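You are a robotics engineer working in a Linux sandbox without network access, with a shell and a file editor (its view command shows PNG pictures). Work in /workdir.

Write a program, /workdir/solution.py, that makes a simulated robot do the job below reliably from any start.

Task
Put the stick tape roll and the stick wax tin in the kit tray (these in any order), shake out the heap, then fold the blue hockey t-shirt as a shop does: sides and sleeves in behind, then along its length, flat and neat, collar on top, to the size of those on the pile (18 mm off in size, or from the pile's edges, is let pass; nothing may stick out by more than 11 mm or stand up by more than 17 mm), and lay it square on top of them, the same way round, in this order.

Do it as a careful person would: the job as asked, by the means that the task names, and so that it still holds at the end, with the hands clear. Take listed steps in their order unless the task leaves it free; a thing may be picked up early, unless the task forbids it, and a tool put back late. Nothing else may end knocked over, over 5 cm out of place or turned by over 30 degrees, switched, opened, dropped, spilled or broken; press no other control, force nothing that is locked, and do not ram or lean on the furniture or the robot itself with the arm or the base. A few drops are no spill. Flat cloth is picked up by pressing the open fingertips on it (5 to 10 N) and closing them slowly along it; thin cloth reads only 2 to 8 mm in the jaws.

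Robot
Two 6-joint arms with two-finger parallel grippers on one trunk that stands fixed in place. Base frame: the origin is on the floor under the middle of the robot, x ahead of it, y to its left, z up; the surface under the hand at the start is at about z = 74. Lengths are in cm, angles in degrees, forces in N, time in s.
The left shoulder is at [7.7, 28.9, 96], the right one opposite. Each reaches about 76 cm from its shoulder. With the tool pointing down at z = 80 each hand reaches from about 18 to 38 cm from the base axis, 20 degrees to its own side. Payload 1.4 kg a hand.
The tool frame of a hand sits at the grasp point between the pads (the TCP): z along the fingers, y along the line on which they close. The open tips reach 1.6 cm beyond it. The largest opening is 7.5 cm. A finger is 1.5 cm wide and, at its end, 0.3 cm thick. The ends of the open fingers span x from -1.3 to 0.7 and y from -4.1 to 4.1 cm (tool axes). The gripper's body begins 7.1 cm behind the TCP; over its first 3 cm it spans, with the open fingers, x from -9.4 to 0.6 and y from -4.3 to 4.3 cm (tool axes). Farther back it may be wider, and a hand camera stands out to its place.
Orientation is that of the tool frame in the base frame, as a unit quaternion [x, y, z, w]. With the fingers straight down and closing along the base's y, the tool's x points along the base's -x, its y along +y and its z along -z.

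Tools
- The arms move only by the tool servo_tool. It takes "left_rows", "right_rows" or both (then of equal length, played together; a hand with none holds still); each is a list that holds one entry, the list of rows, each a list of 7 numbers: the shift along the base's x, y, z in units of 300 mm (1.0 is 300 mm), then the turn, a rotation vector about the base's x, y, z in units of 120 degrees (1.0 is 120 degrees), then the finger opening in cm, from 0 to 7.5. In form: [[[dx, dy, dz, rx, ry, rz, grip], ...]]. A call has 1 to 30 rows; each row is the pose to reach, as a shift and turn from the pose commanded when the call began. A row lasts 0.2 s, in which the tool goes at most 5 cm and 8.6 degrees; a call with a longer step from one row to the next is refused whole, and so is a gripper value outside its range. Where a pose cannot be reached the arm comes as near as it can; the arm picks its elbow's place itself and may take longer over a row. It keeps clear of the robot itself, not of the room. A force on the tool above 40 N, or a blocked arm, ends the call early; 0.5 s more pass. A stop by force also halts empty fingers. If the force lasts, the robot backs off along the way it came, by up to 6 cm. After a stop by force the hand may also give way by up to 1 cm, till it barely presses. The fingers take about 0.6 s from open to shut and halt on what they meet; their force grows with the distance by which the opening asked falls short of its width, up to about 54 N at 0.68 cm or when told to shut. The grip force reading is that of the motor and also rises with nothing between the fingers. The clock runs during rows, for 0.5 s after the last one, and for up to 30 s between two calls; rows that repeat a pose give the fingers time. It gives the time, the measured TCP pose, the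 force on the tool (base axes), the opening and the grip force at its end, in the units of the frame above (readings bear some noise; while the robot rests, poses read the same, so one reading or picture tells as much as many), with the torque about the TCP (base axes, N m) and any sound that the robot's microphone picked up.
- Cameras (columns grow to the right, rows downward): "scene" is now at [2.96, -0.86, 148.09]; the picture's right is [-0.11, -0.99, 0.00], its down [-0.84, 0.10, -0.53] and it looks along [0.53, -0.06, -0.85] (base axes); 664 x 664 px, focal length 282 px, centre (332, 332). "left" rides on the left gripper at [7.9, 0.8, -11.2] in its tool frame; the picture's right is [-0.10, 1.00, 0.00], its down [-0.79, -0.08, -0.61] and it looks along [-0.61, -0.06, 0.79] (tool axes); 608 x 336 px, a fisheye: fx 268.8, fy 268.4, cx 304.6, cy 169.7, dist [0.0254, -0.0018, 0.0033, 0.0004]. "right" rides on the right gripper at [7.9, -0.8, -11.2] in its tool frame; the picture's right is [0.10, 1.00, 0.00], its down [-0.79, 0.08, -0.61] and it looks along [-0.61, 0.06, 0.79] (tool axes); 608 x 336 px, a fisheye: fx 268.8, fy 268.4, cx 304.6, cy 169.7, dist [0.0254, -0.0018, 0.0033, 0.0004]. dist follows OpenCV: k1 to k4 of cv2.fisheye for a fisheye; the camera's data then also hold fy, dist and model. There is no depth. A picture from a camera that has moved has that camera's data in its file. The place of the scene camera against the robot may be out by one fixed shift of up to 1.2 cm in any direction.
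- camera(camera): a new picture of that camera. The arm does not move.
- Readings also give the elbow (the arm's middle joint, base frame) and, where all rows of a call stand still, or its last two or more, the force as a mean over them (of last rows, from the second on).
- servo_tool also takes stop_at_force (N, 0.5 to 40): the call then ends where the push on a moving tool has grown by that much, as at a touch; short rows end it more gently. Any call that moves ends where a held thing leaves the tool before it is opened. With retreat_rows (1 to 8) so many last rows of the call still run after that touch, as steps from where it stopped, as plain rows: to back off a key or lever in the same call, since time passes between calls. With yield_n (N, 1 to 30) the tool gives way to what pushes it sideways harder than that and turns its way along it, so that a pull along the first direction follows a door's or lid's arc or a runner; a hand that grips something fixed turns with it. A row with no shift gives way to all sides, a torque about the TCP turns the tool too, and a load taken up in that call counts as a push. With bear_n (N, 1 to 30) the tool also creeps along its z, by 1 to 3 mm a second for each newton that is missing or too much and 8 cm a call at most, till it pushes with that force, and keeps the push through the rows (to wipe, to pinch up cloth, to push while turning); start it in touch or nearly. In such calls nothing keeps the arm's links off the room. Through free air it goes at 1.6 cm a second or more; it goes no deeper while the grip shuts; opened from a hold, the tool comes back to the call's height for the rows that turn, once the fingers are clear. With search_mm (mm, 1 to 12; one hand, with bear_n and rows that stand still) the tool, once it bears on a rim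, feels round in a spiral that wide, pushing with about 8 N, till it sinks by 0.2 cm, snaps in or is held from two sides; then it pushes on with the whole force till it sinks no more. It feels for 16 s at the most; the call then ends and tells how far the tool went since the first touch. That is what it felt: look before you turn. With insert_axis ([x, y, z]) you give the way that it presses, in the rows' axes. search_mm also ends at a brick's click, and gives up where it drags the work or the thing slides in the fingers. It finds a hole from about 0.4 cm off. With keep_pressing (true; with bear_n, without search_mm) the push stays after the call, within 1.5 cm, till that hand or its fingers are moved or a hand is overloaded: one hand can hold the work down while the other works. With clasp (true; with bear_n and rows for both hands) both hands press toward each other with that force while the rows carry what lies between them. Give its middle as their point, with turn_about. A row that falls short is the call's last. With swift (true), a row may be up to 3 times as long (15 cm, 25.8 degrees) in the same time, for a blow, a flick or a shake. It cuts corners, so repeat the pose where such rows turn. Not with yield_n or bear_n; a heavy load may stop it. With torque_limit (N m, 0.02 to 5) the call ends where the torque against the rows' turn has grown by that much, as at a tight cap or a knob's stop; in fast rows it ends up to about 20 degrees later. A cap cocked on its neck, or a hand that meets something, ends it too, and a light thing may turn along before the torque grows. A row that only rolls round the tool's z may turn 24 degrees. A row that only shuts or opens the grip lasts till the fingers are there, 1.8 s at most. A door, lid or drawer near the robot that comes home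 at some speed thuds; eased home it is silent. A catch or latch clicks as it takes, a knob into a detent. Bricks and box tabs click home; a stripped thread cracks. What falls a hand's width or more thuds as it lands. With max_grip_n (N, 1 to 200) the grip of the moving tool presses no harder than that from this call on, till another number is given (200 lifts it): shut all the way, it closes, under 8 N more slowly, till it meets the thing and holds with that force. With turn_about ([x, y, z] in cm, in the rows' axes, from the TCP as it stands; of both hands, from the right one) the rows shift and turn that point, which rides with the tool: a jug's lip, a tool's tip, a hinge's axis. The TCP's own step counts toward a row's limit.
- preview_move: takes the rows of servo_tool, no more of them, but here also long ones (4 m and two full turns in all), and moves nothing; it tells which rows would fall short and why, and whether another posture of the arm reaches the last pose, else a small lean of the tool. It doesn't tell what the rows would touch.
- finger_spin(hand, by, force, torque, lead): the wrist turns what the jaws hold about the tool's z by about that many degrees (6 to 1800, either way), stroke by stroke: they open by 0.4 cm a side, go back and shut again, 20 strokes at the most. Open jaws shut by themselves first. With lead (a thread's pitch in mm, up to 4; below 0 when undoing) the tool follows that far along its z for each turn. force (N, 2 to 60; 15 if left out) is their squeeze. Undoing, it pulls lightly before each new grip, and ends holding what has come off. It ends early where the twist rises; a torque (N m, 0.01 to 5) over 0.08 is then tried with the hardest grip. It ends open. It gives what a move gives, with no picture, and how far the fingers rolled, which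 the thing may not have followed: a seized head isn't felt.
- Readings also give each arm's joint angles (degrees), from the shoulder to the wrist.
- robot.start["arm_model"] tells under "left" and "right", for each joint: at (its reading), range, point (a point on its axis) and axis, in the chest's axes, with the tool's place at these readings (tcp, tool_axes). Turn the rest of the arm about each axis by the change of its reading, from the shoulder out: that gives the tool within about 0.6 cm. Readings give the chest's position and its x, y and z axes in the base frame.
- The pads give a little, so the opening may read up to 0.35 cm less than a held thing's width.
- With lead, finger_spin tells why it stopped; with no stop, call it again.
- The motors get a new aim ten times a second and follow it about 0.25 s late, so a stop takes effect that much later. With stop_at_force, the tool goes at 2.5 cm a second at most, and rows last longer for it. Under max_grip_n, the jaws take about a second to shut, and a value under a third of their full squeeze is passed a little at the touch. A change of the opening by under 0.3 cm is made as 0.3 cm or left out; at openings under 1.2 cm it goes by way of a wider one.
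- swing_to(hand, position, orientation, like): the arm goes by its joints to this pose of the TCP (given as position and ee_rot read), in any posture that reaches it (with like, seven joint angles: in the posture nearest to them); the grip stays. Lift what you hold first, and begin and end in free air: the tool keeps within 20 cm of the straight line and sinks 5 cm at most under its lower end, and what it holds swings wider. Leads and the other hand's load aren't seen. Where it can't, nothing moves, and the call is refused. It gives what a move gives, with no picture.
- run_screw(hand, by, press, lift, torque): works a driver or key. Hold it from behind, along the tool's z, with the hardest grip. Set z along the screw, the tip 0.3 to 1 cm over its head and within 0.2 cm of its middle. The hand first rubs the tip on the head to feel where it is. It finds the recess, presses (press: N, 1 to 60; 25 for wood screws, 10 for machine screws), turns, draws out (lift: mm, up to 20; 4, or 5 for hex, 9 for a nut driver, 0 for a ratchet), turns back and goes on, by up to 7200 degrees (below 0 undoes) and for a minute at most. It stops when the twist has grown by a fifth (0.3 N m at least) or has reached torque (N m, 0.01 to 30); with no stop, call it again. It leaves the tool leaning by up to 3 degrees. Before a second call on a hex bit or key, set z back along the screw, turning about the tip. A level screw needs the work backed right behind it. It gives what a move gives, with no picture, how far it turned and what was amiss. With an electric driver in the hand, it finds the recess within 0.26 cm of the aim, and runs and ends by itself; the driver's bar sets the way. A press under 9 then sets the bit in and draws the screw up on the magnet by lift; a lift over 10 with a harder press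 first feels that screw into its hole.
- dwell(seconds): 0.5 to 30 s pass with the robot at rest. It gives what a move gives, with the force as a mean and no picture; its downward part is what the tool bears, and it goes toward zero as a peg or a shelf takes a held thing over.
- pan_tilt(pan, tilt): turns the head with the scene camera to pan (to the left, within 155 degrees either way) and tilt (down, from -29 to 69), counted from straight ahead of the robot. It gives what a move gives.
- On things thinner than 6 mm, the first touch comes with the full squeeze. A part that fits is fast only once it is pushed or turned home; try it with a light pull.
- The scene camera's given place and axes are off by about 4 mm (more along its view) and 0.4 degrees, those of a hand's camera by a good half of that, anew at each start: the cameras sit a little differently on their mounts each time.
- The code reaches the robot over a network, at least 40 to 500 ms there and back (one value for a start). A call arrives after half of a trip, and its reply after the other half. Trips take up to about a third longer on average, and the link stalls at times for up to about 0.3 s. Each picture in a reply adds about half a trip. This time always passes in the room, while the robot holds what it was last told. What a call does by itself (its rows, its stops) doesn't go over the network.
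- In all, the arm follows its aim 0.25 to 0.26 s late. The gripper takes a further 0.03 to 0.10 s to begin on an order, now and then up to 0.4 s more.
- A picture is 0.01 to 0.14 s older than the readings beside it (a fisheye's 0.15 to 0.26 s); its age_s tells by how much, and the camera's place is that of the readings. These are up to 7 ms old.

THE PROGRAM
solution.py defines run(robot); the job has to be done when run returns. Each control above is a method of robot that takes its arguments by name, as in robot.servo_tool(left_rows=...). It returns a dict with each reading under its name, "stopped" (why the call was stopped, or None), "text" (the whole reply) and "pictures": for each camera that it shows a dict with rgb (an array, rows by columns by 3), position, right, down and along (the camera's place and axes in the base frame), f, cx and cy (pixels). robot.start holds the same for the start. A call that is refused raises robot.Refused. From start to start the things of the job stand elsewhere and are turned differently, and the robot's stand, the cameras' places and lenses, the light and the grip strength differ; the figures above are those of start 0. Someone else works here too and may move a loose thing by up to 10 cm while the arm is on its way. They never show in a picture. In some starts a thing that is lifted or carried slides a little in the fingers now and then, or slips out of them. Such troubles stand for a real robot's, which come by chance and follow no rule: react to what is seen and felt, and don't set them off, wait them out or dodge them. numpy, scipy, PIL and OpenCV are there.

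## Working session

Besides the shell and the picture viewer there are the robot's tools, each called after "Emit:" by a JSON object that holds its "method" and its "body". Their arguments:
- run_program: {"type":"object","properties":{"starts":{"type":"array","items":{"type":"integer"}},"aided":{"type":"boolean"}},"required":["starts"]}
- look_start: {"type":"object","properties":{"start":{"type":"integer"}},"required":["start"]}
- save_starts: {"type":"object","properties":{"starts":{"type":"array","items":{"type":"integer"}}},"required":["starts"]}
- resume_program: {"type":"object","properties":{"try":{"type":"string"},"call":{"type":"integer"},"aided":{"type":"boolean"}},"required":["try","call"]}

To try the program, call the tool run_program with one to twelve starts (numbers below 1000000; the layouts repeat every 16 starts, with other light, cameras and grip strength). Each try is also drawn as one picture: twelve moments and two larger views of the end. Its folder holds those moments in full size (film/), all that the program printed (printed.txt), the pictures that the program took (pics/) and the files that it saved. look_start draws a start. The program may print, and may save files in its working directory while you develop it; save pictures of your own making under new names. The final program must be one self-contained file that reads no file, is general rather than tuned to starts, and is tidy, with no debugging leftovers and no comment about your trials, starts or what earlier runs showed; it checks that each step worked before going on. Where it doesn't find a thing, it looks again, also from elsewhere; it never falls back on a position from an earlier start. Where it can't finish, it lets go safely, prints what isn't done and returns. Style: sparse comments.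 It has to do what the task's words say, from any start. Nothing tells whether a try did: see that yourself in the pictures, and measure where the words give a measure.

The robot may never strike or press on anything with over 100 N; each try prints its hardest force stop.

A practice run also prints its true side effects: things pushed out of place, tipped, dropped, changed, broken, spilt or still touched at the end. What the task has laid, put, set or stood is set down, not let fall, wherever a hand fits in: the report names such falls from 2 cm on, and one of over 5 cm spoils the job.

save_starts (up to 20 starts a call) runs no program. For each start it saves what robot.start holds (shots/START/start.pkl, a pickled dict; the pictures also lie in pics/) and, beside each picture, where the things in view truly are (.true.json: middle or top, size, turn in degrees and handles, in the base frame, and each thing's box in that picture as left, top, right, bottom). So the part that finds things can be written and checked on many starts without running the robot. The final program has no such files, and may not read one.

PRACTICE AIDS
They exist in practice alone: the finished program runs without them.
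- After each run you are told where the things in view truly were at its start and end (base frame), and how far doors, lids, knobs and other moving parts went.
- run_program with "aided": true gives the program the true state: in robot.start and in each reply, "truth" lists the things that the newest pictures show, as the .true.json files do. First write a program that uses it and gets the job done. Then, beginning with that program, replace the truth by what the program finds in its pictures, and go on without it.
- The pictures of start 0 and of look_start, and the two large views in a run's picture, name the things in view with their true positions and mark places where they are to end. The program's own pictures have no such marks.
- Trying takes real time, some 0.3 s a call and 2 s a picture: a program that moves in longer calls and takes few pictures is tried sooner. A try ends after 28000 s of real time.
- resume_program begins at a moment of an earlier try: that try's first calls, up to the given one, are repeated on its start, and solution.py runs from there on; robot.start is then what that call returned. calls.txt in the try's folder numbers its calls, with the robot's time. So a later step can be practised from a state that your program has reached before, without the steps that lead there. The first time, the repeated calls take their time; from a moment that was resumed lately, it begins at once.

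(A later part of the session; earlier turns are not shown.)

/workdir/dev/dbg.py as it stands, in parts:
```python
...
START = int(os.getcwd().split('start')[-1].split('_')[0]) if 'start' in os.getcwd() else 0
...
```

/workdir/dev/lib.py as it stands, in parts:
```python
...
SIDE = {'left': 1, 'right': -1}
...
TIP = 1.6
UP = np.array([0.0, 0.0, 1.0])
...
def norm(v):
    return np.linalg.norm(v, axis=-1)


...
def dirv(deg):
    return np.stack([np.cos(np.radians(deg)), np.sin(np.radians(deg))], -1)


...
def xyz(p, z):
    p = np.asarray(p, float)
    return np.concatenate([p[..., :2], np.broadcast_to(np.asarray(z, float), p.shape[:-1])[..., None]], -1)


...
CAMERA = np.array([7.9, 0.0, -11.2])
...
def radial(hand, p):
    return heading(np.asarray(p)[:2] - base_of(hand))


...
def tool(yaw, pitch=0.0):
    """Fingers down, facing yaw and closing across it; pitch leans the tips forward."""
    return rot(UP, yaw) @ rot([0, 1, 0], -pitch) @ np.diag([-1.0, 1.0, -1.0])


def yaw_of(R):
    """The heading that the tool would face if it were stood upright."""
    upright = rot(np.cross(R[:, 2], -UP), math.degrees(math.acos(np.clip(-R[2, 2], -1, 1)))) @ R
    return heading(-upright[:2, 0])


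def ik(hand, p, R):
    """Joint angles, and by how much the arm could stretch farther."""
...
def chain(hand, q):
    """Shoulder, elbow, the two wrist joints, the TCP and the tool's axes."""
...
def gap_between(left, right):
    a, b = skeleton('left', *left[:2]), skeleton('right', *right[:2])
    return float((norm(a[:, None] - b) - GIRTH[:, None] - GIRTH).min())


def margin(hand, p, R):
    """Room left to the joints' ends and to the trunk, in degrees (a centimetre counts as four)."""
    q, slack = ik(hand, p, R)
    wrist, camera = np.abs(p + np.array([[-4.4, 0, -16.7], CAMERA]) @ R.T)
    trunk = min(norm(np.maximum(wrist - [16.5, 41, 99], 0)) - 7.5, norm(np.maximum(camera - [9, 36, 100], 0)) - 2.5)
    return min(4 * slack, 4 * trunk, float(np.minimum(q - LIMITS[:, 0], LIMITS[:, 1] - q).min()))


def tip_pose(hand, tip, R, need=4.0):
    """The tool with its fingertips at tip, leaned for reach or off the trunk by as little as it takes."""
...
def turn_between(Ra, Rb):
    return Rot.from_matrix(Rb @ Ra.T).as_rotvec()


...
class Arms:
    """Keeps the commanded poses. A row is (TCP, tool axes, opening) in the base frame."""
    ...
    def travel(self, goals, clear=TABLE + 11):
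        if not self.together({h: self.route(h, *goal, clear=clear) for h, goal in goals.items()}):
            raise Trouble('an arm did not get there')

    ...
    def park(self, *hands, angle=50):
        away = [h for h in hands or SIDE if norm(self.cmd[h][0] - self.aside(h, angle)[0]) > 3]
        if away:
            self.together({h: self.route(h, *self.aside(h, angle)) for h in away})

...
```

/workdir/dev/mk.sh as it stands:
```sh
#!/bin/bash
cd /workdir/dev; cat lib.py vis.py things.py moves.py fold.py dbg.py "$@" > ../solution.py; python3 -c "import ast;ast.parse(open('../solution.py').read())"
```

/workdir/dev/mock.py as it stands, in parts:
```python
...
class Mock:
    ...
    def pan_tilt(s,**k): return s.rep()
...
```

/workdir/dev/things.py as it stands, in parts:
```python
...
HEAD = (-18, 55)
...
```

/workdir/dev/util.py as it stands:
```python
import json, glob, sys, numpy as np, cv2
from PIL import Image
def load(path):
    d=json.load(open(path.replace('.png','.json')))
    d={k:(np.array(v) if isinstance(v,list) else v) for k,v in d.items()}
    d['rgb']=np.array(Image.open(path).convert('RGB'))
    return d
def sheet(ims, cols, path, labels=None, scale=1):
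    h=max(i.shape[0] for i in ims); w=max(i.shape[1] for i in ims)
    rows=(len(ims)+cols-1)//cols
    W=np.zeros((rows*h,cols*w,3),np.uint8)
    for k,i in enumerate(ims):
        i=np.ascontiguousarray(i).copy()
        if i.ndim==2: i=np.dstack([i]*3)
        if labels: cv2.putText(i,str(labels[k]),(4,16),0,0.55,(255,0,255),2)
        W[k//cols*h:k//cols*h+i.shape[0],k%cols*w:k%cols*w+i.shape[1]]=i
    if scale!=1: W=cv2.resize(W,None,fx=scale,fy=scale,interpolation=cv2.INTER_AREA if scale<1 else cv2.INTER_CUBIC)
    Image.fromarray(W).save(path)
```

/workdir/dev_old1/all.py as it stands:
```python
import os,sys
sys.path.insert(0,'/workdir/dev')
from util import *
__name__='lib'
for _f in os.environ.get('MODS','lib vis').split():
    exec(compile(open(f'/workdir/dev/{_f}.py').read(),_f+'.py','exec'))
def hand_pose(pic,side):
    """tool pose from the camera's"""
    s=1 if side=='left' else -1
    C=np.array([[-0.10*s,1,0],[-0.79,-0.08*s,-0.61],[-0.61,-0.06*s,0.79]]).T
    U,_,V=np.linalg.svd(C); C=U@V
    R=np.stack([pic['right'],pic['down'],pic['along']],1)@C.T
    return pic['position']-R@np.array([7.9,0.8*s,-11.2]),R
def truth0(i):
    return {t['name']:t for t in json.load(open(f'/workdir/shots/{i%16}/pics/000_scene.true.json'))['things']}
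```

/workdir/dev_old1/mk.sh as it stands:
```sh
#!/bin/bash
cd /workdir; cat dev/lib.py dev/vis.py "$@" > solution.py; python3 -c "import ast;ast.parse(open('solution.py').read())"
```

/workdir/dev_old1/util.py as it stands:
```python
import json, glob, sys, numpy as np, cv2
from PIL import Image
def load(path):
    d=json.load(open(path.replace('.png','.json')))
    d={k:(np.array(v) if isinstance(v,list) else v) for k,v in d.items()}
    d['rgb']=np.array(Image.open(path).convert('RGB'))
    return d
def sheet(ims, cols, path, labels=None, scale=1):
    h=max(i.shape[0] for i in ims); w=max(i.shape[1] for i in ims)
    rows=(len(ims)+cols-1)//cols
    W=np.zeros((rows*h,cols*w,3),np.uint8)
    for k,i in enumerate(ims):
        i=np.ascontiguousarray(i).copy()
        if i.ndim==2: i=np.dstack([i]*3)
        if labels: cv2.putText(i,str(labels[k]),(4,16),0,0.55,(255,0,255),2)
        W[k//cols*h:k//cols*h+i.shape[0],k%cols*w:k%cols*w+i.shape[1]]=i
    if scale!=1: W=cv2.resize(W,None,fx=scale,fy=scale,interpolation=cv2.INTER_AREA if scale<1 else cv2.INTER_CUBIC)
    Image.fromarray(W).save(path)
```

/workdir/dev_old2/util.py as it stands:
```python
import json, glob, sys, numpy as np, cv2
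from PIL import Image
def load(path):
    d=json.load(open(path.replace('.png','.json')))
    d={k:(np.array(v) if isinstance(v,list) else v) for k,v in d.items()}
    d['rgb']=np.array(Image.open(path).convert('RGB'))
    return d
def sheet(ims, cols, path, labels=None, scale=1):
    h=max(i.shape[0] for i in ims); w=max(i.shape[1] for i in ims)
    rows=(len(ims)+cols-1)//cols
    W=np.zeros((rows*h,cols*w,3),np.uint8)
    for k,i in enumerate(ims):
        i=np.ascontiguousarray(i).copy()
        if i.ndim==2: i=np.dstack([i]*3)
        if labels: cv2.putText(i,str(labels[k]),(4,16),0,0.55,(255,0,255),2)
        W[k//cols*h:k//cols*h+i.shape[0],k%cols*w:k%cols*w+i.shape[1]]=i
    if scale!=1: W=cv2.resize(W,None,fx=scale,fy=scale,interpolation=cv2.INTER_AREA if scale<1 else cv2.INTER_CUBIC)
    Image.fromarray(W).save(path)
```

```bash
cd /workdir; cp dev/probe.py dev/probe_old.py; cat > dev/probe.py <<'E'

import pickle, os
def run(robot):
    A = Arms(robot)
    A.park(angle=85)
    robot.pan_tilt(pan=HEAD[0], tilt=HEAD[1])
    rng = np.random.default_rng(START)
    U = rng.uniform
    out = []
    def rows(h, poses):
        p0, R0 = A.cmd[h]
        return [[[*map(float, (p - p0) / 30), *map(float, np.degrees(turn_between(R0, R)) / 120), 2.6] for p, R in poses]]
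    def at(tip, R): return (np.array(tip) - TIP * R[:, 2], R)
    kind = {2: 'A', 3: 'B', 4: 'C', 9: 'D'}[START]
    if kind in 'BC': A.travel({h: (np.array([36, 22 * s, 96.0]), tool(-10 * s)) for h, s in SIDE.items()})
    if kind in 'AD': A.travel({'left': (np.array([36, 22, 96.0]), tool(-10))})
    t0 = time.time()
    while time.time() - t0 < 170 and len(out) < 420:
        if kind in 'AB':
            x, z = U(21, 35), rng.choice([74.5, U(76, 90)])
            R = tool(U(-70, 30), rng.choice([0, U(-18, 35)]))
            poses = {'left': [at((x, y, z), R) for y in np.linspace(10, -28, 30)]}
            if kind == 'B':
                tip = np.array([U(50, 64), U(-28, 10), rng.choice([74.5, U(76, 90)])])
                R = tool(radial('right', tip) + U(-50, 40))
                poses['right'] = [tip_pose('right', tip, R, 4)] * 30
                if margin('right', *poses['right'][0]) < 3: continue
            if margin('left', *poses['left'][3]) < 0: continue
        elif kind == 'C':
            c = np.array([U(28, 62), U(-22, 5), rng.choice([75, U(76, 100)])]); yaw = U(-35, 10); f = U(0, 90)
            poses = {h: [tip_pose(h, c + xyz(s * g * dirv(yaw + 90), 0), tool(yaw - s * f), 4) for g in np.linspace(18, 4, 30)] for h, s in SIDE.items()}
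            if min(margin(h, *q) for h in SIDE for q in poses[h][::5]) < 2: continue
        else:
            x, z, d = U(22, 50), U(85, 135), U(-50, 50)
            poses = {'left': [tip_pose('left', np.array([x, y, z]), tool(radial('left', (x, y)) + d), 4) for y in np.linspace(20, -30, 30)]}
            if margin('left', *poses['left'][0]) < 2: continue
        try:
            r = robot.preview_move(**{h + '_rows': rows(h, p) for h, p in poses.items()})
            out.append((poses, r['text']))
        except Exception as e:
            out.append((poses, 'ERR ' + str(e)))
    pickle.dump((out, A.cmd), open('probe.pkl', 'wb'))
E
dev/mk.sh probe.py
```

```text
(no output)
```

Emit:
{"method": "run_program", "body": {"starts": [2,3,4,9], "aided": true}}

```text
start 2: the program ran to its end; ended at 45 s after 366 calls; force stops 0; side effects: none; picture: runs/013_start2/film.png
truly, at the start (base frame, cm): stick tape roll middle [30.1, 26.8, 75.2], turned -71.0 degrees; tray top [46.3, 19.0, 74.4], turned -109.0 degrees; stick wax tin middle [28.3, 17.9, 75.2], turned 87.0 degrees; blue hockey t-shirt middle [48.8, -18.3, 74.2], its own corners (two of the hem, then the upper outer ends) [[22.8, -36.6, 74.2], [22.8, -0.1, 74.2], [61.4, 9.1, 74.3], [61.5, -45.7, 74.3]], the middle of its top edge [71.2, -18.3, 74.2], 100% lying open; kit tray middle [46.3, 19.0, 75.7], turned -109.0 degrees
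truly, at the end (base frame, cm): stick tape roll middle [30.1, 26.8, 75.2], turned -71.0 degrees; tray top [46.3, 19.0, 74.4], turned -109.0 degrees; stick wax tin middle [28.3, 17.9, 75.2], turned 87.0 degrees; blue hockey t-shirt middle [48.8, -18.3, 74.2], its own corners (two of the hem, then the upper outer ends) [[22.8, -36.6, 74.2], [22.8, -0.1, 74.2], [61.4, 9.1, 74.3], [61.5, -45.7, 74.3]], the middle of its top edge [71.2, -18.3, 74.2], 100% lying open; kit tray middle [46.3, 19.0, 75.7], turned -109.0 degrees; folded red t-shirt middle [44.4, -66.2, 77.1], turned -73.0 degrees; folded grey t-shirt middle [44.3, -65.3, 75.0], turned -75.0 degrees

start 3: the program ran to its end; ended at 20 s after 230 calls; force stops 0; side effects: none; picture: runs/013_start3/film.png
truly, at the start (base frame, cm): stick tape roll middle [32.9, 15.5, 75.2], turned 45.0 degrees; tray top [59.5, 16.4, 74.4], turned -57.0 degrees; stick wax tin middle [42.6, 18.5, 75.2], turned -119.0 degrees; blue hockey t-shirt middle [54.3, -22.3, 74.2], its own corners (two of the hem, then the upper outer ends) [[28.0, -40.1, 74.2], [28.7, -3.6, 74.3], [67.5, 4.9, 74.3], [66.5, -50.0, 74.3]], the middle of its top edge [76.7, -22.7, 74.2], 100% lying open; kit tray middle [59.5, 16.4, 75.7], turned -57.0 degrees
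truly, at the end (base frame, cm): stick tape roll middle [32.9, 15.5, 75.2], turned 45.0 degrees; tray top [59.5, 16.4, 74.4], turned -57.0 degrees; stick wax tin middle [42.6, 18.5, 75.2], turned -119.0 degrees; blue hockey t-shirt middle [54.3, -22.3, 74.2], its own corners (two of the hem, then the upper outer ends) [[28.0, -40.1, 74.2], [28.7, -3.6, 74.3], [67.5, 4.9, 74.3], [66.5, -50.0, 74.3]], the middle of its top edge [76.7, -22.7, 74.2], 100% lying open; kit tray middle [59.5, 16.4, 75.7], turned -57.0 degrees

start 4: the program ran to its end; ended at 80 s after 225 calls; force stops 0; side effects: none; picture: runs/013_start4/film.png
truly, at the start (base frame, cm): stick tape roll middle [44.8, 32.4, 75.2], turned -88.0 degrees; tray top [53.6, 17.0, 74.4], turned -104.0 degrees; stick wax tin middle [27.9, 17.0, 75.2], turned -88.0 degrees; blue hockey t-shirt middle [52.2, -19.3, 74.2], its own corners (two of the hem, then the upper outer ends) [[25.7, -36.9, 74.2], [26.7, -0.4, 74.3], [65.6, 7.8, 74.3], [64.1, -47.1, 74.3]], the middle of its top edge [74.6, -19.9, 74.2], 100% lying open; kit tray middle [53.6, 17.0, 75.7], turned -104.0 degrees
truly, at the end (base frame, cm): stick tape roll middle [44.8, 32.4, 75.2], turned -88.0 degrees; tray top [53.6, 17.0, 74.4], turned -104.0 degrees; stick wax tin middle [27.9, 17.0, 75.2], turned -88.0 degrees; blue hockey t-shirt middle [52.2, -19.3, 74.2], its own corners (two of the hem, then the upper outer ends) [[25.7, -36.9, 74.2], [26.7, -0.4, 74.3], [65.6, 7.8, 74.3], [64.1, -47.1, 74.3]], the middle of its top edge [74.6, -19.9, 74.2], 100% lying open; kit tray middle [53.6, 17.0, 75.7], turned -104.0 degrees

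start 9: the program ran to its end; ended at 65 s after 328 calls; force stops 0; side effects: none; picture: runs/013_start9/film.png
truly, at the start (base frame, cm): stick tape roll middle [30.9, 19.3, 75.2], turned -74.0 degrees; tray top [59.4, 25.3, 74.4], turned -113.0 degrees; stick wax tin middle [38.6, 11.0, 75.2], turned -91.0 degrees; blue hockey t-shirt middle [51.8, -17.5, 74.2], its own corners (two of the hem, then the upper outer ends) [[24.6, -33.9, 74.2], [27.1, 2.5, 74.3], [66.3, 9.0, 74.3], [62.6, -45.7, 74.3]], the middle of its top edge [74.1, -19.0, 74.2], 100% lying open; kit tray middle [59.4, 25.3, 75.7], turned -113.0 degrees
truly, at the end (base frame, cm): stick tape roll middle [30.9, 19.3, 75.2], turned -74.0 degrees; tray top [59.4, 25.3, 74.4], turned -113.0 degrees; stick wax tin middle [38.6, 11.0, 75.2], turned -91.0 degrees; blue hockey t-shirt middle [51.8, -17.5, 74.2], its own corners (two of the hem, then the upper outer ends) [[24.6, -33.9, 74.2], [27.1, 2.5, 74.3], [66.3, 9.0, 74.3], [62.6, -45.7, 74.3]], the middle of its top edge [74.1, -19.0, 74.2], 100% lying open; kit tray middle [59.4, 25.3, 75.7], turned -113.0 degrees
```

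```bash
cd /workdir; cat > dev/fitcol6.py <<'E'
exec(open('/workdir/dev/all.py').read())
import pickle,re,collections
def parse(t,h):
    m=re.search(h+r' hand would fall short: row ([\d, ]+)\(row (\d+): ([^;]*);',t)
    return (int(m[2])-1,m[3]) if m else (30,'')
DATA={k:pickle.load(open(f'/workdir/runs/013_start{i}/probe.pkl','rb')) for k,i in zip('ABCD',(2,3,4,9))}
if len(sys.argv)>1:
  for k,(out,cmd) in DATA.items():
    print(k,len(out),collections.Counter((h,parse(t,h)[1],parse(t,h)[0]==0) for p,t in out for h in p))
  rows=[]
  for p,t in DATA['A'][0]:
    k,why=parse(t,'left'); P=p['left']
    km=next((i for i in range(30) if margin('left',*P[i])<0),30)
    pp,R=P[min(k,29)]; tip=pp+TIP*R[:,2]; J=chain('left',ik('left',pp,R)[0])[0]
    rows.append((why[-12:],k,km,tip,round(yaw_of(R)),round(math.degrees(math.asin(R[:2,2]@dirv(yaw_of(R))))),ik('left',pp,R)[0].round(),J[1],J[2]))
  for r in sorted([r for r in rows if 'body' in r[0] and r[1]>0],key=lambda r:r[3][0])[::3]: print(*r)
E
python3 dev/fitcol6.py x
```

```text
A 363 Counter({('left', "the arm can't take that pose from this posture", False): 195, ('left', 'joint 4 at its end (1 is at the shoulder)', False): 144, ('left', 'the arm is stretched', False): 11, ('left', "the arm would meet the robot's body", True): 8, ('left', "the arm would meet the robot's body", False): 5})
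B 227 Counter({('right', '', False): 224, ('left', 'the arm would meet the other arm', False): 174, ('left', "the arm can't take that pose from this posture", False): 28, ('left', 'joint 4 at its end (1 is at the shoulder)', False): 16, ('left', "the arm would meet the robot's body", True): 4, ('right', 'the arm would meet the other arm', True): 3, ('left', 'the arm would meet the other arm', True): 3, ('left', 'the arm is stretched', False): 2})
C 222 Counter({('right', '', False): 202, ('left', '', False): 185, ('left', 'the arm would meet the other arm', False): 37, ('right', 'the arm would meet the other arm', False): 18, ('right', "the arm would meet the robot's body", True): 2})
D 325 Counter({('left', '', False): 217, ('left', 'the arm is stretched', False): 102, ('left', "the arm can't take that pose from this posture", False): 6})
robot's body 1 23 [21.1  8.7 74.5] -13 4 [-51.  23. 132.  21.  92. -37.] [ 13.9  20.4 120.2] [ 23.8   8.3 100.4]
robot's body 1 23 [24.   8.7 74.5] -9 4 [-46.  26. 128.  23.  93. -37.] [ 15.4  20.2 119.7] [ 26.6   8.5 100.4]
```

```bash
cd /workdir; cat > /tmp/a.py <<'E'
import sys; sys.argv=sys.argv[:1]
exec(open('/workdir/dev/fitcol6.py').read())
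def pitch_of(R): return math.degrees(math.asin(R[:2,2]@dirv(yaw_of(R))))
rows=[]
for p,t in DATA['A'][0]:
    k,why=parse(t,'left'); P=p['left']
    km=next((i for i in range(30) if margin('left',*P[i])<0),30)
    pp,R=P[min(k,29)]; tip=pp+TIP*R[:,2]; q,sl=ik('left',pp,R)
    rows.append((why[-12:],k,km,tip,round(yaw_of(R)),round(pitch_of(R)),q.round(),round(sl,1)))
print(collections.Counter(r[1]-r[2] for r in rows))
for r in rows:
    if 'body' in r[0] or r[1]<r[2]: print(*r)
print('reach at table level')
for r in sorted([r for r in rows if r[3][2]<75 and r[1]>2],key=lambda r:r[4])[::5]: print(*r)
for kind in 'BC':
  G=[];F=[]
  for p,t in DATA[kind][0]:
    (k,why),(k2,why2)=parse(t,'left'),parse(t,'right')
    if k2<k: k,why=k2,why2
    if 'other' in why and k>0: G.append(gap_between(p['left'][k],p['right'][k]))
    if k>2: F.append(min(gap_between(p['left'][i],p['right'][i]) for i in range(0,k-1)))
  print(kind,'hit',np.percentile(G,[0,10,25,50,75,90,95,100]),'free',np.percentile(F,[0,5,10,25,50]))
E
python3 /tmp/a.py
```

```text
Counter({0: 202, 1: 148, -23: 4, -19: 2, -22: 2, -25: 2, -26: 1, -24: 1, -18: 1})
robot's body 0 23 [22.2 10.  74.5] -31 6 [-49.  22. 134.  19.  92. -18.] 25.7
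robot's body 0 26 [26.1 10.  74.5] -33 20 [-46.  18. 142.   1.  94. -12.] 29.2
robot's body 0 24 [26.7 10.  74.5] 4 17 [-46.  21. 136.  12. 103. -48.] 26.7
robot's body 2 21 [22.1  7.4 74.5] -62 0 [-56.  30. 122.  28.  90.   6.] 21.2
robot's body 0 23 [27.2 10.  74.5] 27 14 [-44.  23. 131.  21. 104. -70.] 24.8
robot's body 2 21 [31.3  7.4 74.5] 27 33 [-52.  30. 124.  19. 122. -78.] 22.0
robot's body 1 23 [21.1  8.7 74.5] -13 4 [-51.  23. 132.  21.  92. -37.] 25.2
robot's body 0 23 [22.5 10.  74.5] -2 5 [-46.  22. 134.  20.  94. -44.] 25.9
robot's body 3 21 [21.7  6.1 77.3] -56 0 [-57.  27. 118.  35.  90.  -1.] 19.8
robot's body 1 23 [24.   8.7 74.5] -9 4 [-46.  26. 128.  23.  93. -37.] 23.5
robot's body 0 25 [26.2 10.  74.5] -30 17 [-45.  19. 139.   5.  94. -15.] 27.9
robot's body 0 25 [29.7 10.  74.5] -11 23 [-43.  21. 138.   1. 102. -30.] 27.4
robot's body 0 23 [22.9 10.  74.5] -14 6 [-47.  23. 133.  19.  93. -32.] 25.6
reach at table level
is stretched 29 29 [ 31.6 -28.   74.5] -69 31 [-66.  87.  14.  49.  89.   2.] -0.5
this posture 16 16 [ 35.  -11.   74.5] -65 0 [-56.  85.  14.  81.  90.   9.] -1.0
this posture 18 18 [ 30.  -13.6  74.5] -64 0 [-61.  85.  14.  81.  90.   2.] -0.7
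this posture 23 23 [ 29.6 -20.1  74.5] -62 12 [-65.  85.  14.  69.  91.  -3.] -0.7
this posture 25 25 [ 24.7 -22.8  74.5] -61 14 [-71.  85.  14.  68.  92.  -9.] -0.7
this posture 18 18 [ 30.8 -13.6  74.5] -59 0 [-60.  85.  14.  81.  90.  -1.] -1.1
this posture 21 20 [ 23.4 -17.5  74.5] -57 0 [-69.  86.  14.  81.  90. -12.] -1.4
this posture 20 19 [ 32.5 -16.2  74.5] -55 6 [-60.  85.  14.  75.  91.  -5.] -1.5
this posture 21 21 [ 22.9 -17.5  74.5] -54 0 [-69.  85.  14.  81.  90. -15.] -1.2
this posture 16 16 [ 34.5 -11.   74.5] -52 0 [-55.  85.  14.  81.  90.  -3.] -0.9
he shoulder) 15 14 [27.7 -9.7 74.5] -50 -12 [-60.  87.  14.  91.  88. -10.] -1.3
this posture 20 20 [ 26.2 -16.2  74.5] -46 0 [-65.  85.  14.  81.  90. -18.] -1.2
this posture 18 17 [ 32.  -13.6  74.5] -43 0 [-58.  86.  14.  81.  90. -15.] -1.5
this posture 19 18 [ 23.  -14.9  74.5] -41 -7 [-66.  86.  14.  87.  87. -25.] -1.4
this posture 21 20 [ 24.2 -17.5  74.5] -39 0 [-67.  86.  14.  81.  90. -28.] -1.3
this posture 24 23 [ 34.2 -21.4  74.5] -34 19 [-62.  85.  14.  64.  99. -27.] -1.5
this posture 18 18 [ 30.9 -13.6  74.5] -30 0 [-58.  85.  14.  81.  90. -28.] -0.6
he shoulder) 17 16 [ 29.2 -12.3  74.5] -25 -9 [-57.  87.  14.  87.  85. -32.] -1.6
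this posture 18 17 [ 32.7 -13.6  74.5] -21 0 [-56.  85.  14.  81.  90. -35.] -1.2
this posture 19 19 [ 27.5 -14.9  74.5] -18 -4 [-60.  86.  14.  83.  87. -42.] -0.7
this posture 22 21 [ 24.5 -18.8  74.5] -15 0 [-65.  86.  14.  81.  90. -51.] -1.4
this posture 19 19 [ 30.8 -14.9  74.5] -12 0 [-58.  85.  14.  81.  90. -46.] -0.8
this posture 22 22 [ 23.3 -18.8  74.5] -9 0 [-66.  85.  14.  81.  90. -57.] -0.6
this posture 22 22 [ 24.6 -18.8  74.5] -5 0 [-65.  85.  14.  81.  90. -60.] -0.9
this posture 22 21 [ 22.5 -18.8  74.5] -3 -7 [-65.  86.  14.  83.  84. -62.] -1.2
this posture 19 18 [ 33.3 -14.9  74.5] 1 0 [-55.  86.  14.  81.  90. -55.] -1.5
this posture 23 23 [ 23.1 -20.1  74.5] 6 0 [-67.  85.  14.  81.  90. -73.] -0.6
he shoulder) 22 22 [ 21.6 -18.8  74.5] 8 -17 [-62.  88.  14.  84.  74. -70.] -0.8
this posture 20 20 [ 31.8 -16.2  74.5] 11 0 [-56.  85.  14.  81.  90. -68.] -1.0
this posture 21 21 [ 30.8 -17.5  74.5] 14 2 [-59.  85.  14.  80.  92. -72.] -1.1
this posture 24 24 [ 21.7 -21.4  74.5] 16 0 [-68.  85.  14.  81.  90. -85.] -0.6
this posture 20 20 [ 32.5 -16.2  74.5] 18 1 [-56.  85.  14.  81.  91. -74.] -0.8
this posture 24 24 [ 24.1 -21.4  74.5] 22 0 [-66.  85.  14.  81.  90. -88.] -1.0
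this posture 24 24 [ 23.  -21.4  74.5] 24 0 [-67.  85.  14.  81.  90. -91.] -0.5
this posture 19 19 [ 34.4 -14.9  74.5] 27 -4 [-52.  86.  14.  81.  86. -79.] -0.6
B hit [-4.4 -1.5 -0.8  0.3  1.7  3.2  3.9  5.6] free [-3.5 -1.6 -0.1  1.2  2.5]
C hit [-3.5 -3.1 -2.9 -2.4 -1.7 -1.1 -0.3  0.1] free [-14.4 -12.7 -11.5  -7.8  -2.3]
```

```bash
cd /workdir; cat > /tmp/b.py <<'E'
import sys; sys.argv=sys.argv[:1]
exec(open('/workdir/dev/fitcol6.py').read())
old=[x for i in (2,3,4) for x in pickle.load(open(f'/workdir/runs/010_start{i}/probe.pkl','rb')) if len(x[0])==2]
def balls(h,p,R):
    q=ik(h,p,R)[0]; sh,el,wr,ro=chain(h,q)[0]
    u=xyz(dirv(q[0]),0); a=math.radians(q[1]+q[2]); d=math.sin(a)*u+math.cos(a)*UP
    kn=wr-24.5*d
    g=p+np.array([[-4.4,0,-10],[-2.2,0,-4.5],[0,0,0],CAMERA,[-4.4,3.5,-8.5],[-4.4,-3.5,-8.5]])@R.T
    return np.array([sh,(sh+el)/2,(sh+3*el)/4,el,kn,kn+6*d,kn+12*d,kn+18*d,wr,(wr+ro)/2,ro,(ro+g[0])/2,*g])
names='sh u2 u3 el kn f1 f2 f3 wr wm ro rm body fing tcp cam ra rb'.split()
S=[]
for kind,data in (('B',DATA['B'][0]),('C',DATA['C'][0]),('O',old)):
    for p,t in data:
        (k,why),(k2,why2)=parse(t,'left'),parse(t,'right')
        if k2<k: k,why=k2,why2
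        if k<2: continue
        hit='other' in why
        ix=list(range(max(0,k-6),min(k+1,30)))
        A=np.array([balls('left',*p['left'][i]) for i in ix]);B=np.array([balls('right',*p['right'][i]) for i in ix])
        S.append((np.linalg.norm(A[:,:,None]-B[:,None],axis=-1),hit,kind))
pickle.dump(S,open('/tmp/S.pkl','wb'))
def parts(r):
    out=[]
    for D,hit,kind in S:
        g=(D-r[:,None]-r[None]).min((1,2))
        out.append((max(g[-1],0) if hit else 0,min(g[:-1].min(),0)))
    return np.array(out)
r0=np.array([6,5,5,5,5,4.5,4.5,4.5,4.5,5,5,5,4,2,1,2,2,2.])
def res(r):
    r=r.copy(); r[-1]=r[-2]; e=parts(r); return np.r_[2*e[:,0],e[:,1],0.3*(r-r0)]
f=least_squares(res,r0,loss='soft_l1',f_scale=0.5); r=f.x; r[-1]=r[-2]
print(dict(zip(names,r.round(1).tolist()))); e=parts(r); K=np.array([s[2] for s in S])
for k in 'BCO': print(k,(K==k).sum(),'missed',np.sort(e[K==k,0])[::-1][:12],'false',np.sort(e[K==k,1])[:12])
c=collections.Counter()
for D,hit,kind in S:
    if hit: i,j=np.unravel_index((D[-1]-r[:,None]-r[None]).argmin(),D[-1].shape); c[kind,names[i],names[j]]+=1
print(c.most_common(30))
E
python3 /tmp/b.py
```

```text
{'sh': 6.0, 'u2': 5.0, 'u3': 10.3, 'el': 12.7, 'kn': 5.0, 'f1': 11.6, 'f2': 4.2, 'f3': 0.6, 'wr': -2.2, 'wm': -0.4, 'ro': 2.2, 'rm': -1.0, 'body': -0.7, 'fing': 1.1, 'tcp': 1.0, 'cam': 2.5, 'ra': 1.8, 'rb': 1.8}
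B 219 missed [5.6 3.9 3.8 2.7 2.3 2.3 2.1 1.9 1.8 1.8 1.7 1.7] false [-9.8 -8.3 -7.3 -7.  -6.7 -6.1 -5.9 -5.3 -5.2 -5.  -4.8 -4.7]
C 220 missed [8.5 8.4 7.8 7.1 7.  6.8 6.7 6.1 5.5 5.5 5.3 4.9] false [-5.3 -4.3 -4.3 -4.2 -4.  -3.9 -3.7 -3.7 -3.6 -3.6 -3.5 -3.5]
O 220 missed [7.4 6.7 6.1 5.5 5.3 5.1 5.1 5.  4.8 4.8 4.8 4.7] false [-6.5 -5.7 -4.1 -4.  -3.7 -3.7 -3.6 -3.6 -3.6 -3.6 -3.3 -3.2]
[(('B', 'ro', 'el'), 65), (('C', 'rb', 'ra'), 38), (('B', 'ro', 'f1'), 30), (('O', 'rb', 'ra'), 25), (('B', 'f1', 'el'), 21), (('B', 'f1', 'f1'), 19), (('B', 'wr', 'el'), 18), (('C', 'f1', 'f1'), 13), (('B', 'rb', 'el'), 12), (('O', 'rb', 'cam'), 10), (('O', 'ra', 'ra'), 7), (('O', 'rb', 'rb'), 7), (('O', 'cam', 'ra'), 4), (('B', 'cam', 'el'), 2), (('B', 'ro', 'u3'), 2), (('O', 'ra', 'cam'), 2), (('O', 'cam', 'rb'), 2), (('O', 'cam', 'cam'), 2), (('B', 'rb', 'f1'), 1), (('B', 'rb', 'u3'), 1), (('B', 'wr', 'u3'), 1), (('B', 'rb', 'cam'), 1), (('C', 'ra', 'ra'), 1), (('O', 'f1', 'ro'), 1), (('O', 'f1', 'f1'), 1)]
```

```bash
cd /workdir; cat > /tmp/c.py <<'E'
import pickle,numpy as np,collections
from scipy.optimize import least_squares
np.set_printoptions(precision=1,suppress=True,linewidth=180)
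S=[s for s in pickle.load(open('/tmp/S.pkl','rb')) if s[2]=='B']
names='sh u2 u3 el kn f1 f2 f3 wr wm ro rm body fing tcp cam ra rb'.split()
Dh=np.array([D[-1] for D,h,k in S if h]); Df=np.array([D[:-1].min(0) for D,h,k in S])
# which pairs are steadiest at a hit
lo=np.percentile(Df,1,axis=0)
ex=(Dh-lo); c=collections.Counter()
for e,D in zip(ex,Dh):
    e=np.where(lo<17,e,99); i,j=np.unravel_index(e.argmin(),e.shape); c[names[i],names[j],round(lo[i,j],1)]+=1
print(c.most_common(20))
print('   ',' '.join('%5s'%n for n in names))
for i,n in enumerate(names): print('%4s'%n,' '.join('%5.1f'%v for v in lo[i]))
for r0 in ([6,5,5,5.5,4,4.5,4.5,4.5,4.5,5,5,5,4,2,1,2,2,2.],[6,6,6,7,3,4,4,4,5,5,6,5,4,2,1,2,2,2.]):
    r0=np.array(r0)
    def parts(r): return np.maximum((Dh-r[:,None]-r).min((1,2)),0),np.minimum((Df-r[:,None]-r).min((1,2)),0)
    f=least_squares(lambda r:np.r_[2*parts(r)[0],parts(r)[1],0.5*(r-r0)],r0,loss='soft_l1',f_scale=0.5); r=f.x
    print(dict(zip(names,r.round(1).tolist()))); a,b=parts(r); print(np.sort(a)[::-1][:16],np.sort(b)[:16])
E
python3 /tmp/c.py
```

```text
[(('wr', 'kn', np.float64(12.8)), 24), (('wm', 'kn', np.float64(14.8)), 18), (('wr', 'el', np.float64(9.3)), 15), (('rm', 'el', np.float64(15.5)), 15), (('wm', 'el', np.float64(11.5)), 14), (('ro', 'f2', np.float64(13.0)), 8), (('wr', 'f1', np.float64(9.3)), 6), (('ro', 'f3', np.float64(13.5)), 5), (('ro', 'kn', np.float64(15.8)), 5), (('body', 'el', np.float64(16.0)), 4), (('wr', 'u3', np.float64(9.3)), 4), (('wm', 'f1', np.float64(12.2)), 3), (('cam', 'u2', np.float64(12.8)), 3), (('rb', 'el', np.float64(13.9)), 3), (('f3', 'f2', np.float64(10.1)), 3), (('cam', 'sh', np.float64(14.7)), 2), (('rb', 'f1', np.float64(13.3)), 2), (('rb', 'kn', np.float64(16.1)), 2), (('ro', 'u3', np.float64(12.7)),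 2), (('rm', 'u3', np.float64(14.7)), 2)]
       sh    u2    u3    el    kn    f1    f2    f3    wr    wm    ro    rm  body  fing   tcp   cam    ra    rb
  sh  57.1  50.4  47.9  46.3  47.1  45.8  45.3  45.6  46.8  47.2  47.5  47.6  48.6  50.5  51.6  43.5  46.4  51.9
  u2  45.9  40.2  38.2  36.7  37.4  35.8  35.4  36.3  38.3  39.5  41.0  41.7  43.3  45.3  45.7  36.2  41.4  46.7
  u3  40.5  34.6  32.2  30.8  31.5  30.6  30.8  32.1  34.7  35.8  36.6  38.5  40.6  40.8  40.9  31.7  39.1  42.9
  el  35.3  29.2  26.5  24.6  25.5  24.6  24.9  26.5  29.5  31.0  32.9  34.5  36.1  36.3  37.3  26.7  35.6  37.8
  kn  35.3  28.1  24.8  22.2  21.8  21.2  21.9  24.0  27.7  29.7  32.0  34.0  35.8  36.9  38.9  27.1  35.0  37.7
  f1  30.8  23.1  20.0  17.0  17.1  16.2  16.8  19.3  23.6  25.8  27.7  29.2  30.8  32.8  34.8  22.7  29.8  33.4
  f2  26.6  18.6  15.5  12.3  14.3  12.1  12.5  15.5  20.1  21.8  23.2  24.4  26.2  28.6  31.1  18.9  24.9  29.0
  f3  23.2  14.7  11.9   9.7  12.8  10.2  10.1  12.8  17.3  18.4  19.5  21.3  23.1  25.4  28.0  16.4  21.3  26.2
  wr  20.8  10.9   9.3   9.3  12.8   9.3   7.9   9.7  12.9  14.1  15.9  16.4  17.4  20.5  23.2  13.3  16.7  20.6
  wm  20.4  11.3  10.5  11.5  14.8  12.2  10.7  11.8  14.0  14.3  15.6  16.8  16.7  18.5  20.7  11.6  15.6  19.9
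  ro  20.3  12.8  12.7  13.7  15.8  13.5  13.0  13.5  15.0  15.6  16.0  16.8  17.2  17.0  18.6   9.5  14.9  19.9
  rm  21.1  14.8  14.7  15.5  16.3  13.4  12.3  13.6  15.8  16.1  17.1  17.4  17.6  16.4  17.0   8.4  14.8  20.2
body  22.3  16.1  14.9  16.0  17.4  14.1  12.3  13.3  16.3  16.8  17.1  17.6  18.6  16.8  16.0   7.4  15.7  19.9
fing  23.7  18.4  18.0  17.9  20.7  18.3  16.0  15.7  18.4  18.7  18.8  19.2  19.7  18.9  17.9   9.9  18.1  21.7
 tcp  23.8  20.2  20.5  20.7  24.1  21.9  20.1  19.3  21.1  21.5  21.3  21.1  21.2  19.2  18.6  11.9  19.4  23.1
 cam  14.7  12.8  14.8  15.5  18.4  19.0  20.9  23.1  24.9  25.5  25.2  25.8  26.1  26.7  26.3  16.9  25.0  29.2
  ra  25.6  19.1  17.4  17.8  19.1  15.8  13.3  13.2  15.9  16.0  16.0  16.3  17.2  16.5  16.5   7.4  14.9  19.3
  rb  19.8  14.1  13.1  13.9  16.1  13.3  12.6  13.3  15.1  15.0  15.8  16.9  18.2  17.6  16.4   7.0  16.2  19.8
{'sh': 6.0, 'u2': 4.8, 'u3': 5.6, 'el': 7.4, 'kn': 4.0, 'f1': 4.8, 'f2': 4.8, 'f3': 2.7, 'wr': 2.7, 'wm': 5.0, 'ro': 5.0, 'rm': 9.4, 'body': 4.0, 'fing': 2.0, 'tcp': 1.0, 'cam': 0.3, 'ra': 2.0, 'rb': 2.0}
[1.4 1.2 1.1 1.  1.  0.9 0.8 0.7 0.7 0.6 0.6 0.6 0.5 0.5 0.5 0.5] [-4.  -2.6 -2.5 -2.3 -2.2 -2.1 -2.  -2.  -1.5 -1.5 -1.4 -1.3 -1.3 -1.3 -1.3 -1.3]
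{'sh': 6.0, 'u2': 3.6, 'u3': 4.9, 'el': 7.0, 'kn': 3.0, 'f1': 4.9, 'f2': 4.7, 'f3': 2.9, 'wr': 2.9, 'wm': 5.0, 'ro': 8.6, 'rm': 5.0, 'body': 4.0, 'fing': 2.0, 'tcp': 1.0, 'cam': 1.8, 'ra': 2.0, 'rb': 2.0}
[2.9 2.  1.8 1.7 1.6 1.5 1.5 1.5 1.3 1.3 1.2 1.2 1.  0.9 0.8 0.8] [-3.8 -2.4 -2.  -1.9 -1.9 -1.8 -1.8 -1.8 -1.8 -1.6 -1.4 -1.4 -1.4 -1.4 -1.4 -1.2]
```

```bash
cd /workdir; cat >> /tmp/c.py <<'E'
print()
keep=[names.index(n) for n in 'sh u2 el kn f2 wr ro body fing tcp cam'.split()]
Dh=Dh[:,keep][:,:,keep]; Df=Df[:,keep][:,:,keep]
for r0 in ([6,5,5,7.5,5,5,7.3,4,2.5,2,2.],):
    r0=np.array(r0)
    a,b=(Dh-r0[:,None]-r0).min((1,2)),(Df-r0[:,None]-r0).min((1,2)); print(np.percentile(a,[0,10,50,90,97,100]),np.percentile(b,[0,3,10,50]))
    f=least_squares(lambda r:np.r_[2*parts(r)[0],parts(r)[1],1.5*(r-r0)],r0,loss='soft_l1',f_scale=0.5); r=f.x
    print(dict(zip([names[k] for k in keep],r.round(1).tolist())))
    a,b=(Dh-r[:,None]-r).min((1,2)),(Df-r[:,None]-r).min((1,2)); print(np.percentile(a,[0,10,50,90,97,100]),np.percentile(b,[0,3,10,50]))
E
python3 /tmp/c.py | tail -4
```

```text
[-2.5 -1.4 -0.   2.3  2.9  3.4] [-2.2 -1.8 -0.6  1.1]
{'sh': 6.0, 'u2': 5.4, 'el': 5.2, 'kn': 8.7, 'f2': 4.1, 'wr': 4.4, 'ro': 8.6, 'body': 4.0, 'fing': 2.5, 'tcp': 2.0, 'cam': 2.1}
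[-4.6 -1.8 -0.5  0.2  0.6  1.2] [-3.9 -1.6 -0.9  0.6]
```

```bash
cd /workdir; for d in runs/008_start{0,5,6,8,10,13} runs/009_start8; do echo $d $(ls $d/pics | grep -c scene.png); grep -E "PTS|stretch|taut" $d/log.txt | tail -3 | cut -c1-200; done; cat dev_old1/common.py | sed -n 1,84p; grep -n "def shake" -A14 dev_old1/moves.py
```

```text
runs/008_start0 15
  PTS hang [[46, -1, 122], [44, 4, 115], [44, 6, 128], [47, 0, 134], [46, 3, 142]] open 0.08 top 145.1
  PTS streak [[40, -44, 79], [44, -36, 74], [47, -42, 80], [40, -46, 88], [49, -50, 91]] open 0.11 top 102.1
runs/008_start5 25
taut     t=291.1 real=2190 right pos [50.81, -41.77, 129.96] cmd [ 50.81 -41.77 129.96] F [-1.6, 4.2, -4.1] w 0.34 gf 54.7 stopped in row 10 (left hand): the force on the tool changed by as much as wa
  PTS side [[51, -8, 123], [51, -22, 106], [49, -45, 108], [55, -36, 108], [56, -44, 119]] open 0.17 top 132.8
  PTS laid [[24, -9, 79], [36, -22, 74], [32, -43, 74], [36, -36, 74], [30, -45, 77]] open 0.28 top 88.7
runs/008_start6 15
  PTS hang [[36, 9, 105], [36, 4, 107], [38, 0, 132], [41, 2, 119], [39, 2, 132]] open 0.09 top 142.0
  PTS streak [[50, -17, 74], [44, -20, 74], [37, -40, 95], [39, -38, 74], [36, -39, 94]] open 0.19 top 98.0
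runs/008_start8 18
taut     t=206.4 real=2239 right pos [50.85, -37.73, 131.77] cmd [ 50.49 -37.98 130.45] F [-1.4, 0.7, -3.0] w 0.0 gf 42.8 
  PTS side [[52, 6, 124], [49, 9, 94], [55, 1, 74], [51, 12, 89], [53, 7, 79]] open 0.08 top 126.8
  PTS laid [[23, 5, 81], [52, 8, 74], [61, -3, 74], [55, 12, 76], [60, 4, 77]] open 0.3 top 81.3
runs/008_start10 7
runs/008_start13 18
taut     t=193.9 real=2018 right pos [50.64, -44.8, 130.57] cmd [ 50.54 -45.01 130.41] F [1.2, 0.1, 1.6] w 0.0 gf 40.6 
  PTS side [[53, 5, 96], [52, -1, 124], [53, 1, 86], [53, -18, 74], [59, 3, 77]] open 0.14 top 125.8
  PTS laid [[43, -1, 74], [23, -1, 80], [51, 0, 74], [70, -18, 74], [68, 5, 76]] open 0.45 top 81.5
runs/009_start8 7
taut     t=84.2 real=752 right pos [51.34, -45.46, 118.55] cmd [ 51.34 -45.46 118.55] F [-0.3, 4.3, -1.3] w 0.37 gf 56.1 stopped in row 9 (right hand): the force on the tool changed by as much as was 
  PTS both [[50, 8, 118], [56, -10, 99], [58, -42, 101], [54, -20, 101], [55, -44, 114]] open 0.16 top 121.8
  PTS diag [[30, 7, 75], [56, -10, 74], [50, -45, 74], [52, -21, 75], [33, -42, 74]] open 0.51 top 77.6

import os
START = int(os.getcwd().split('start')[-1].split('_')[0])
NAMES = ['hemR', 'hemL', 'slvL', 'slvR', 'neck']


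def corners(A):
    sh = shirt_truth(A)
    return np.array(sh['own_corners'] + [sh['neck']])


def held(A, tag=''):
    V = A.scene()
    sh = shirt_truth(A)
    pts = corners(A)
    for h in SIDE:
        if A.grip[h] == 0:
            d = np.linalg.norm(pts - A.pos(h), axis=1)
            log('  HELD', tag, h, 'w', A.width(h), NAMES[d.argmin()], d.min().round(1))
    log('  PTS', tag, pts.round(0).astype(int).tolist(), 'open', sh['lies_open'], 'top', sh['top_z'])
    return V


def grab(A, spots, opening=4.0, z=TABLE):
    spec = {}
    for h, (p, f) in spots.items():
        pp = pinch_pose(h, p, f, slack=90) or (99, radial(h, p), 40)
        log('grab', h, p, f, pp)
        spec[h] = (p, tool(pp[1], pp[2]))
    pinch(A, spec, opening=opening, z=z)


def radial(h, p):
    return heading(np.asarray(p)[:2] - base_of(h))


def stretch(A, x, yc, z, start, most, dz=0):
    pts = {h: np.array([x, yc + s * start / 2, z - s * dz / 2]) for h, s in SIDE.items()}
    glide(A, {h: ([xyz(0.5 * (tip_of(A, h) + p), 0.25 * tip_of(A, h)[2] + 0.75 * p[2]), p], radial(h, p)) for h, p in pts.items()})
    shake(A, SIDE)
    for h in SIDE: state(A, h, 'slack')
    glide(A, {h: ([np.array([x, yc + s * most / 2, z - s * dz / 2])], None) for h, s in SIDE.items()}, step=1.0, stop_at_force=9)
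    for h in SIDE: state(A, h, 'taut')
    L = np.linalg.norm(tip_of(A, 'left') - tip_of(A, 'right'))
    log('TAUT', L, A.last['stopped'])
    return tip_of(A, 'left')[1] - tip_of(A, 'right')[1] - 2.0


PSI = {2: 17, 4: 17, 11: 0, 12: 24, 9: 2, 7: -18, 1: 27, 15: 12, 3: 5}
PILE = {1: (45.4, -72.9), 2: (44.4, -66.2), 3: (50.2, -67.1), 4: (43.6, -63.6), 11: (40.8, -61), 12: (48.1, -62.2), 15: (38.1, -81.1)}


class Frame:
    def __init__(self, origin, yaw):
        self.o, self.yaw, self.u, self.v = np.array(origin, float), yaw, dirv(yaw), dirv(yaw + 90)

    def __call__(self, a, b, z=None):
        p = self.o + a * self.u + b * self.v
        return p if z is None else xyz(p, z)

    def local(self, p):
        d = np.asarray(p)[..., :2] - self.o
        return np.stack([d @ self.u, d @ self.v], -1)


def blue_points(A, V, z=TABLE + 0.6):
    return GRID[filled(blobs(V.plan('blue', z))[0])] + A.off


def oblong(pts, yaw):
    """Frame at the middle of the near end, length, and widths along it."""
    for _ in range(3):
        F = Frame(pts.mean(0), yaw)
        a, b = F.local(pts).T
        lo, hi = np.percentile(a, [1, 99])
        at = lo + (hi - lo) * np.linspace(0.12, 0.88, 9)
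        sides = np.array([[b[np.abs(a - t) < 0.6].min(), b[np.abs(a - t) < 0.6].max()] for t in at])
        slope, mid = np.polyfit(at, sides.mean(1), 1)
        yaw += math.degrees(math.atan(slope))
    w = sides[:, 1] - sides[:, 0]
    ends = np.array([[a[np.abs(b - mid - t) < 0.6].min(), a[np.abs(b - mid - t) < 0.6].max()] for t in np.linspace(-0.35, 0.35, 7) * w.min()])
    lo, hi = np.median(ends, 0)
    log('  oblong', F(lo, mid), round(yaw, 1), 'L', round(hi - lo, 1), 'w', w.round(1))
    return Frame(F(lo, mid), yaw), hi - lo, w
79:def shake(A, hands, depth=9.0):
80-    A.play({h: [(A.cmd[h][0] - [0, 0, depth * k], A.cmd[h][1], 0) for k in (1, 1, 0, 0, 1, 1, 0, 0, 0, 0)] for h in hands}, swift=True)
81-
82-
83-def pinch(A, spec, opening=3.5, force=6, z=TABLE):
84-    """spec: hand -> (point, R)"""
85-    A.travel({h: (xyz(p, z + 0.7) - TIP * R[:, 2], R, opening) for h, (p, R) in spec.items()}, clear=z + 10)
86-    for h in spec: state(A, h, 'near')
87-    A.play({h: [A.now(h)] * 6 for h in spec}, bear_n=force)
88-    for h in spec: state(A, h, 'bear')
89-    gs = list(np.arange(opening - 0.6, 1.25, -0.6)) + [0, 0]
90-    A.play({h: [(A.cmd[h][0] + [0, 0, 0.01 * (-1) ** i], A.cmd[h][1], g) for i, g in enumerate(gs)] for h in spec}, bear_n=force)
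91-    for h in spec: state(A, h, 'closed')
92-
93-
```

```bash
cd /workdir; PICK="range(-5,0)" ONLY=scene SKIP=0 RES=0.33 BOX="(15,90,-65,45)" python3 dev/show.py 5 runs/008_start{0,5,6,8,10,13} runs/009_start8
```

```text
(no output)
```

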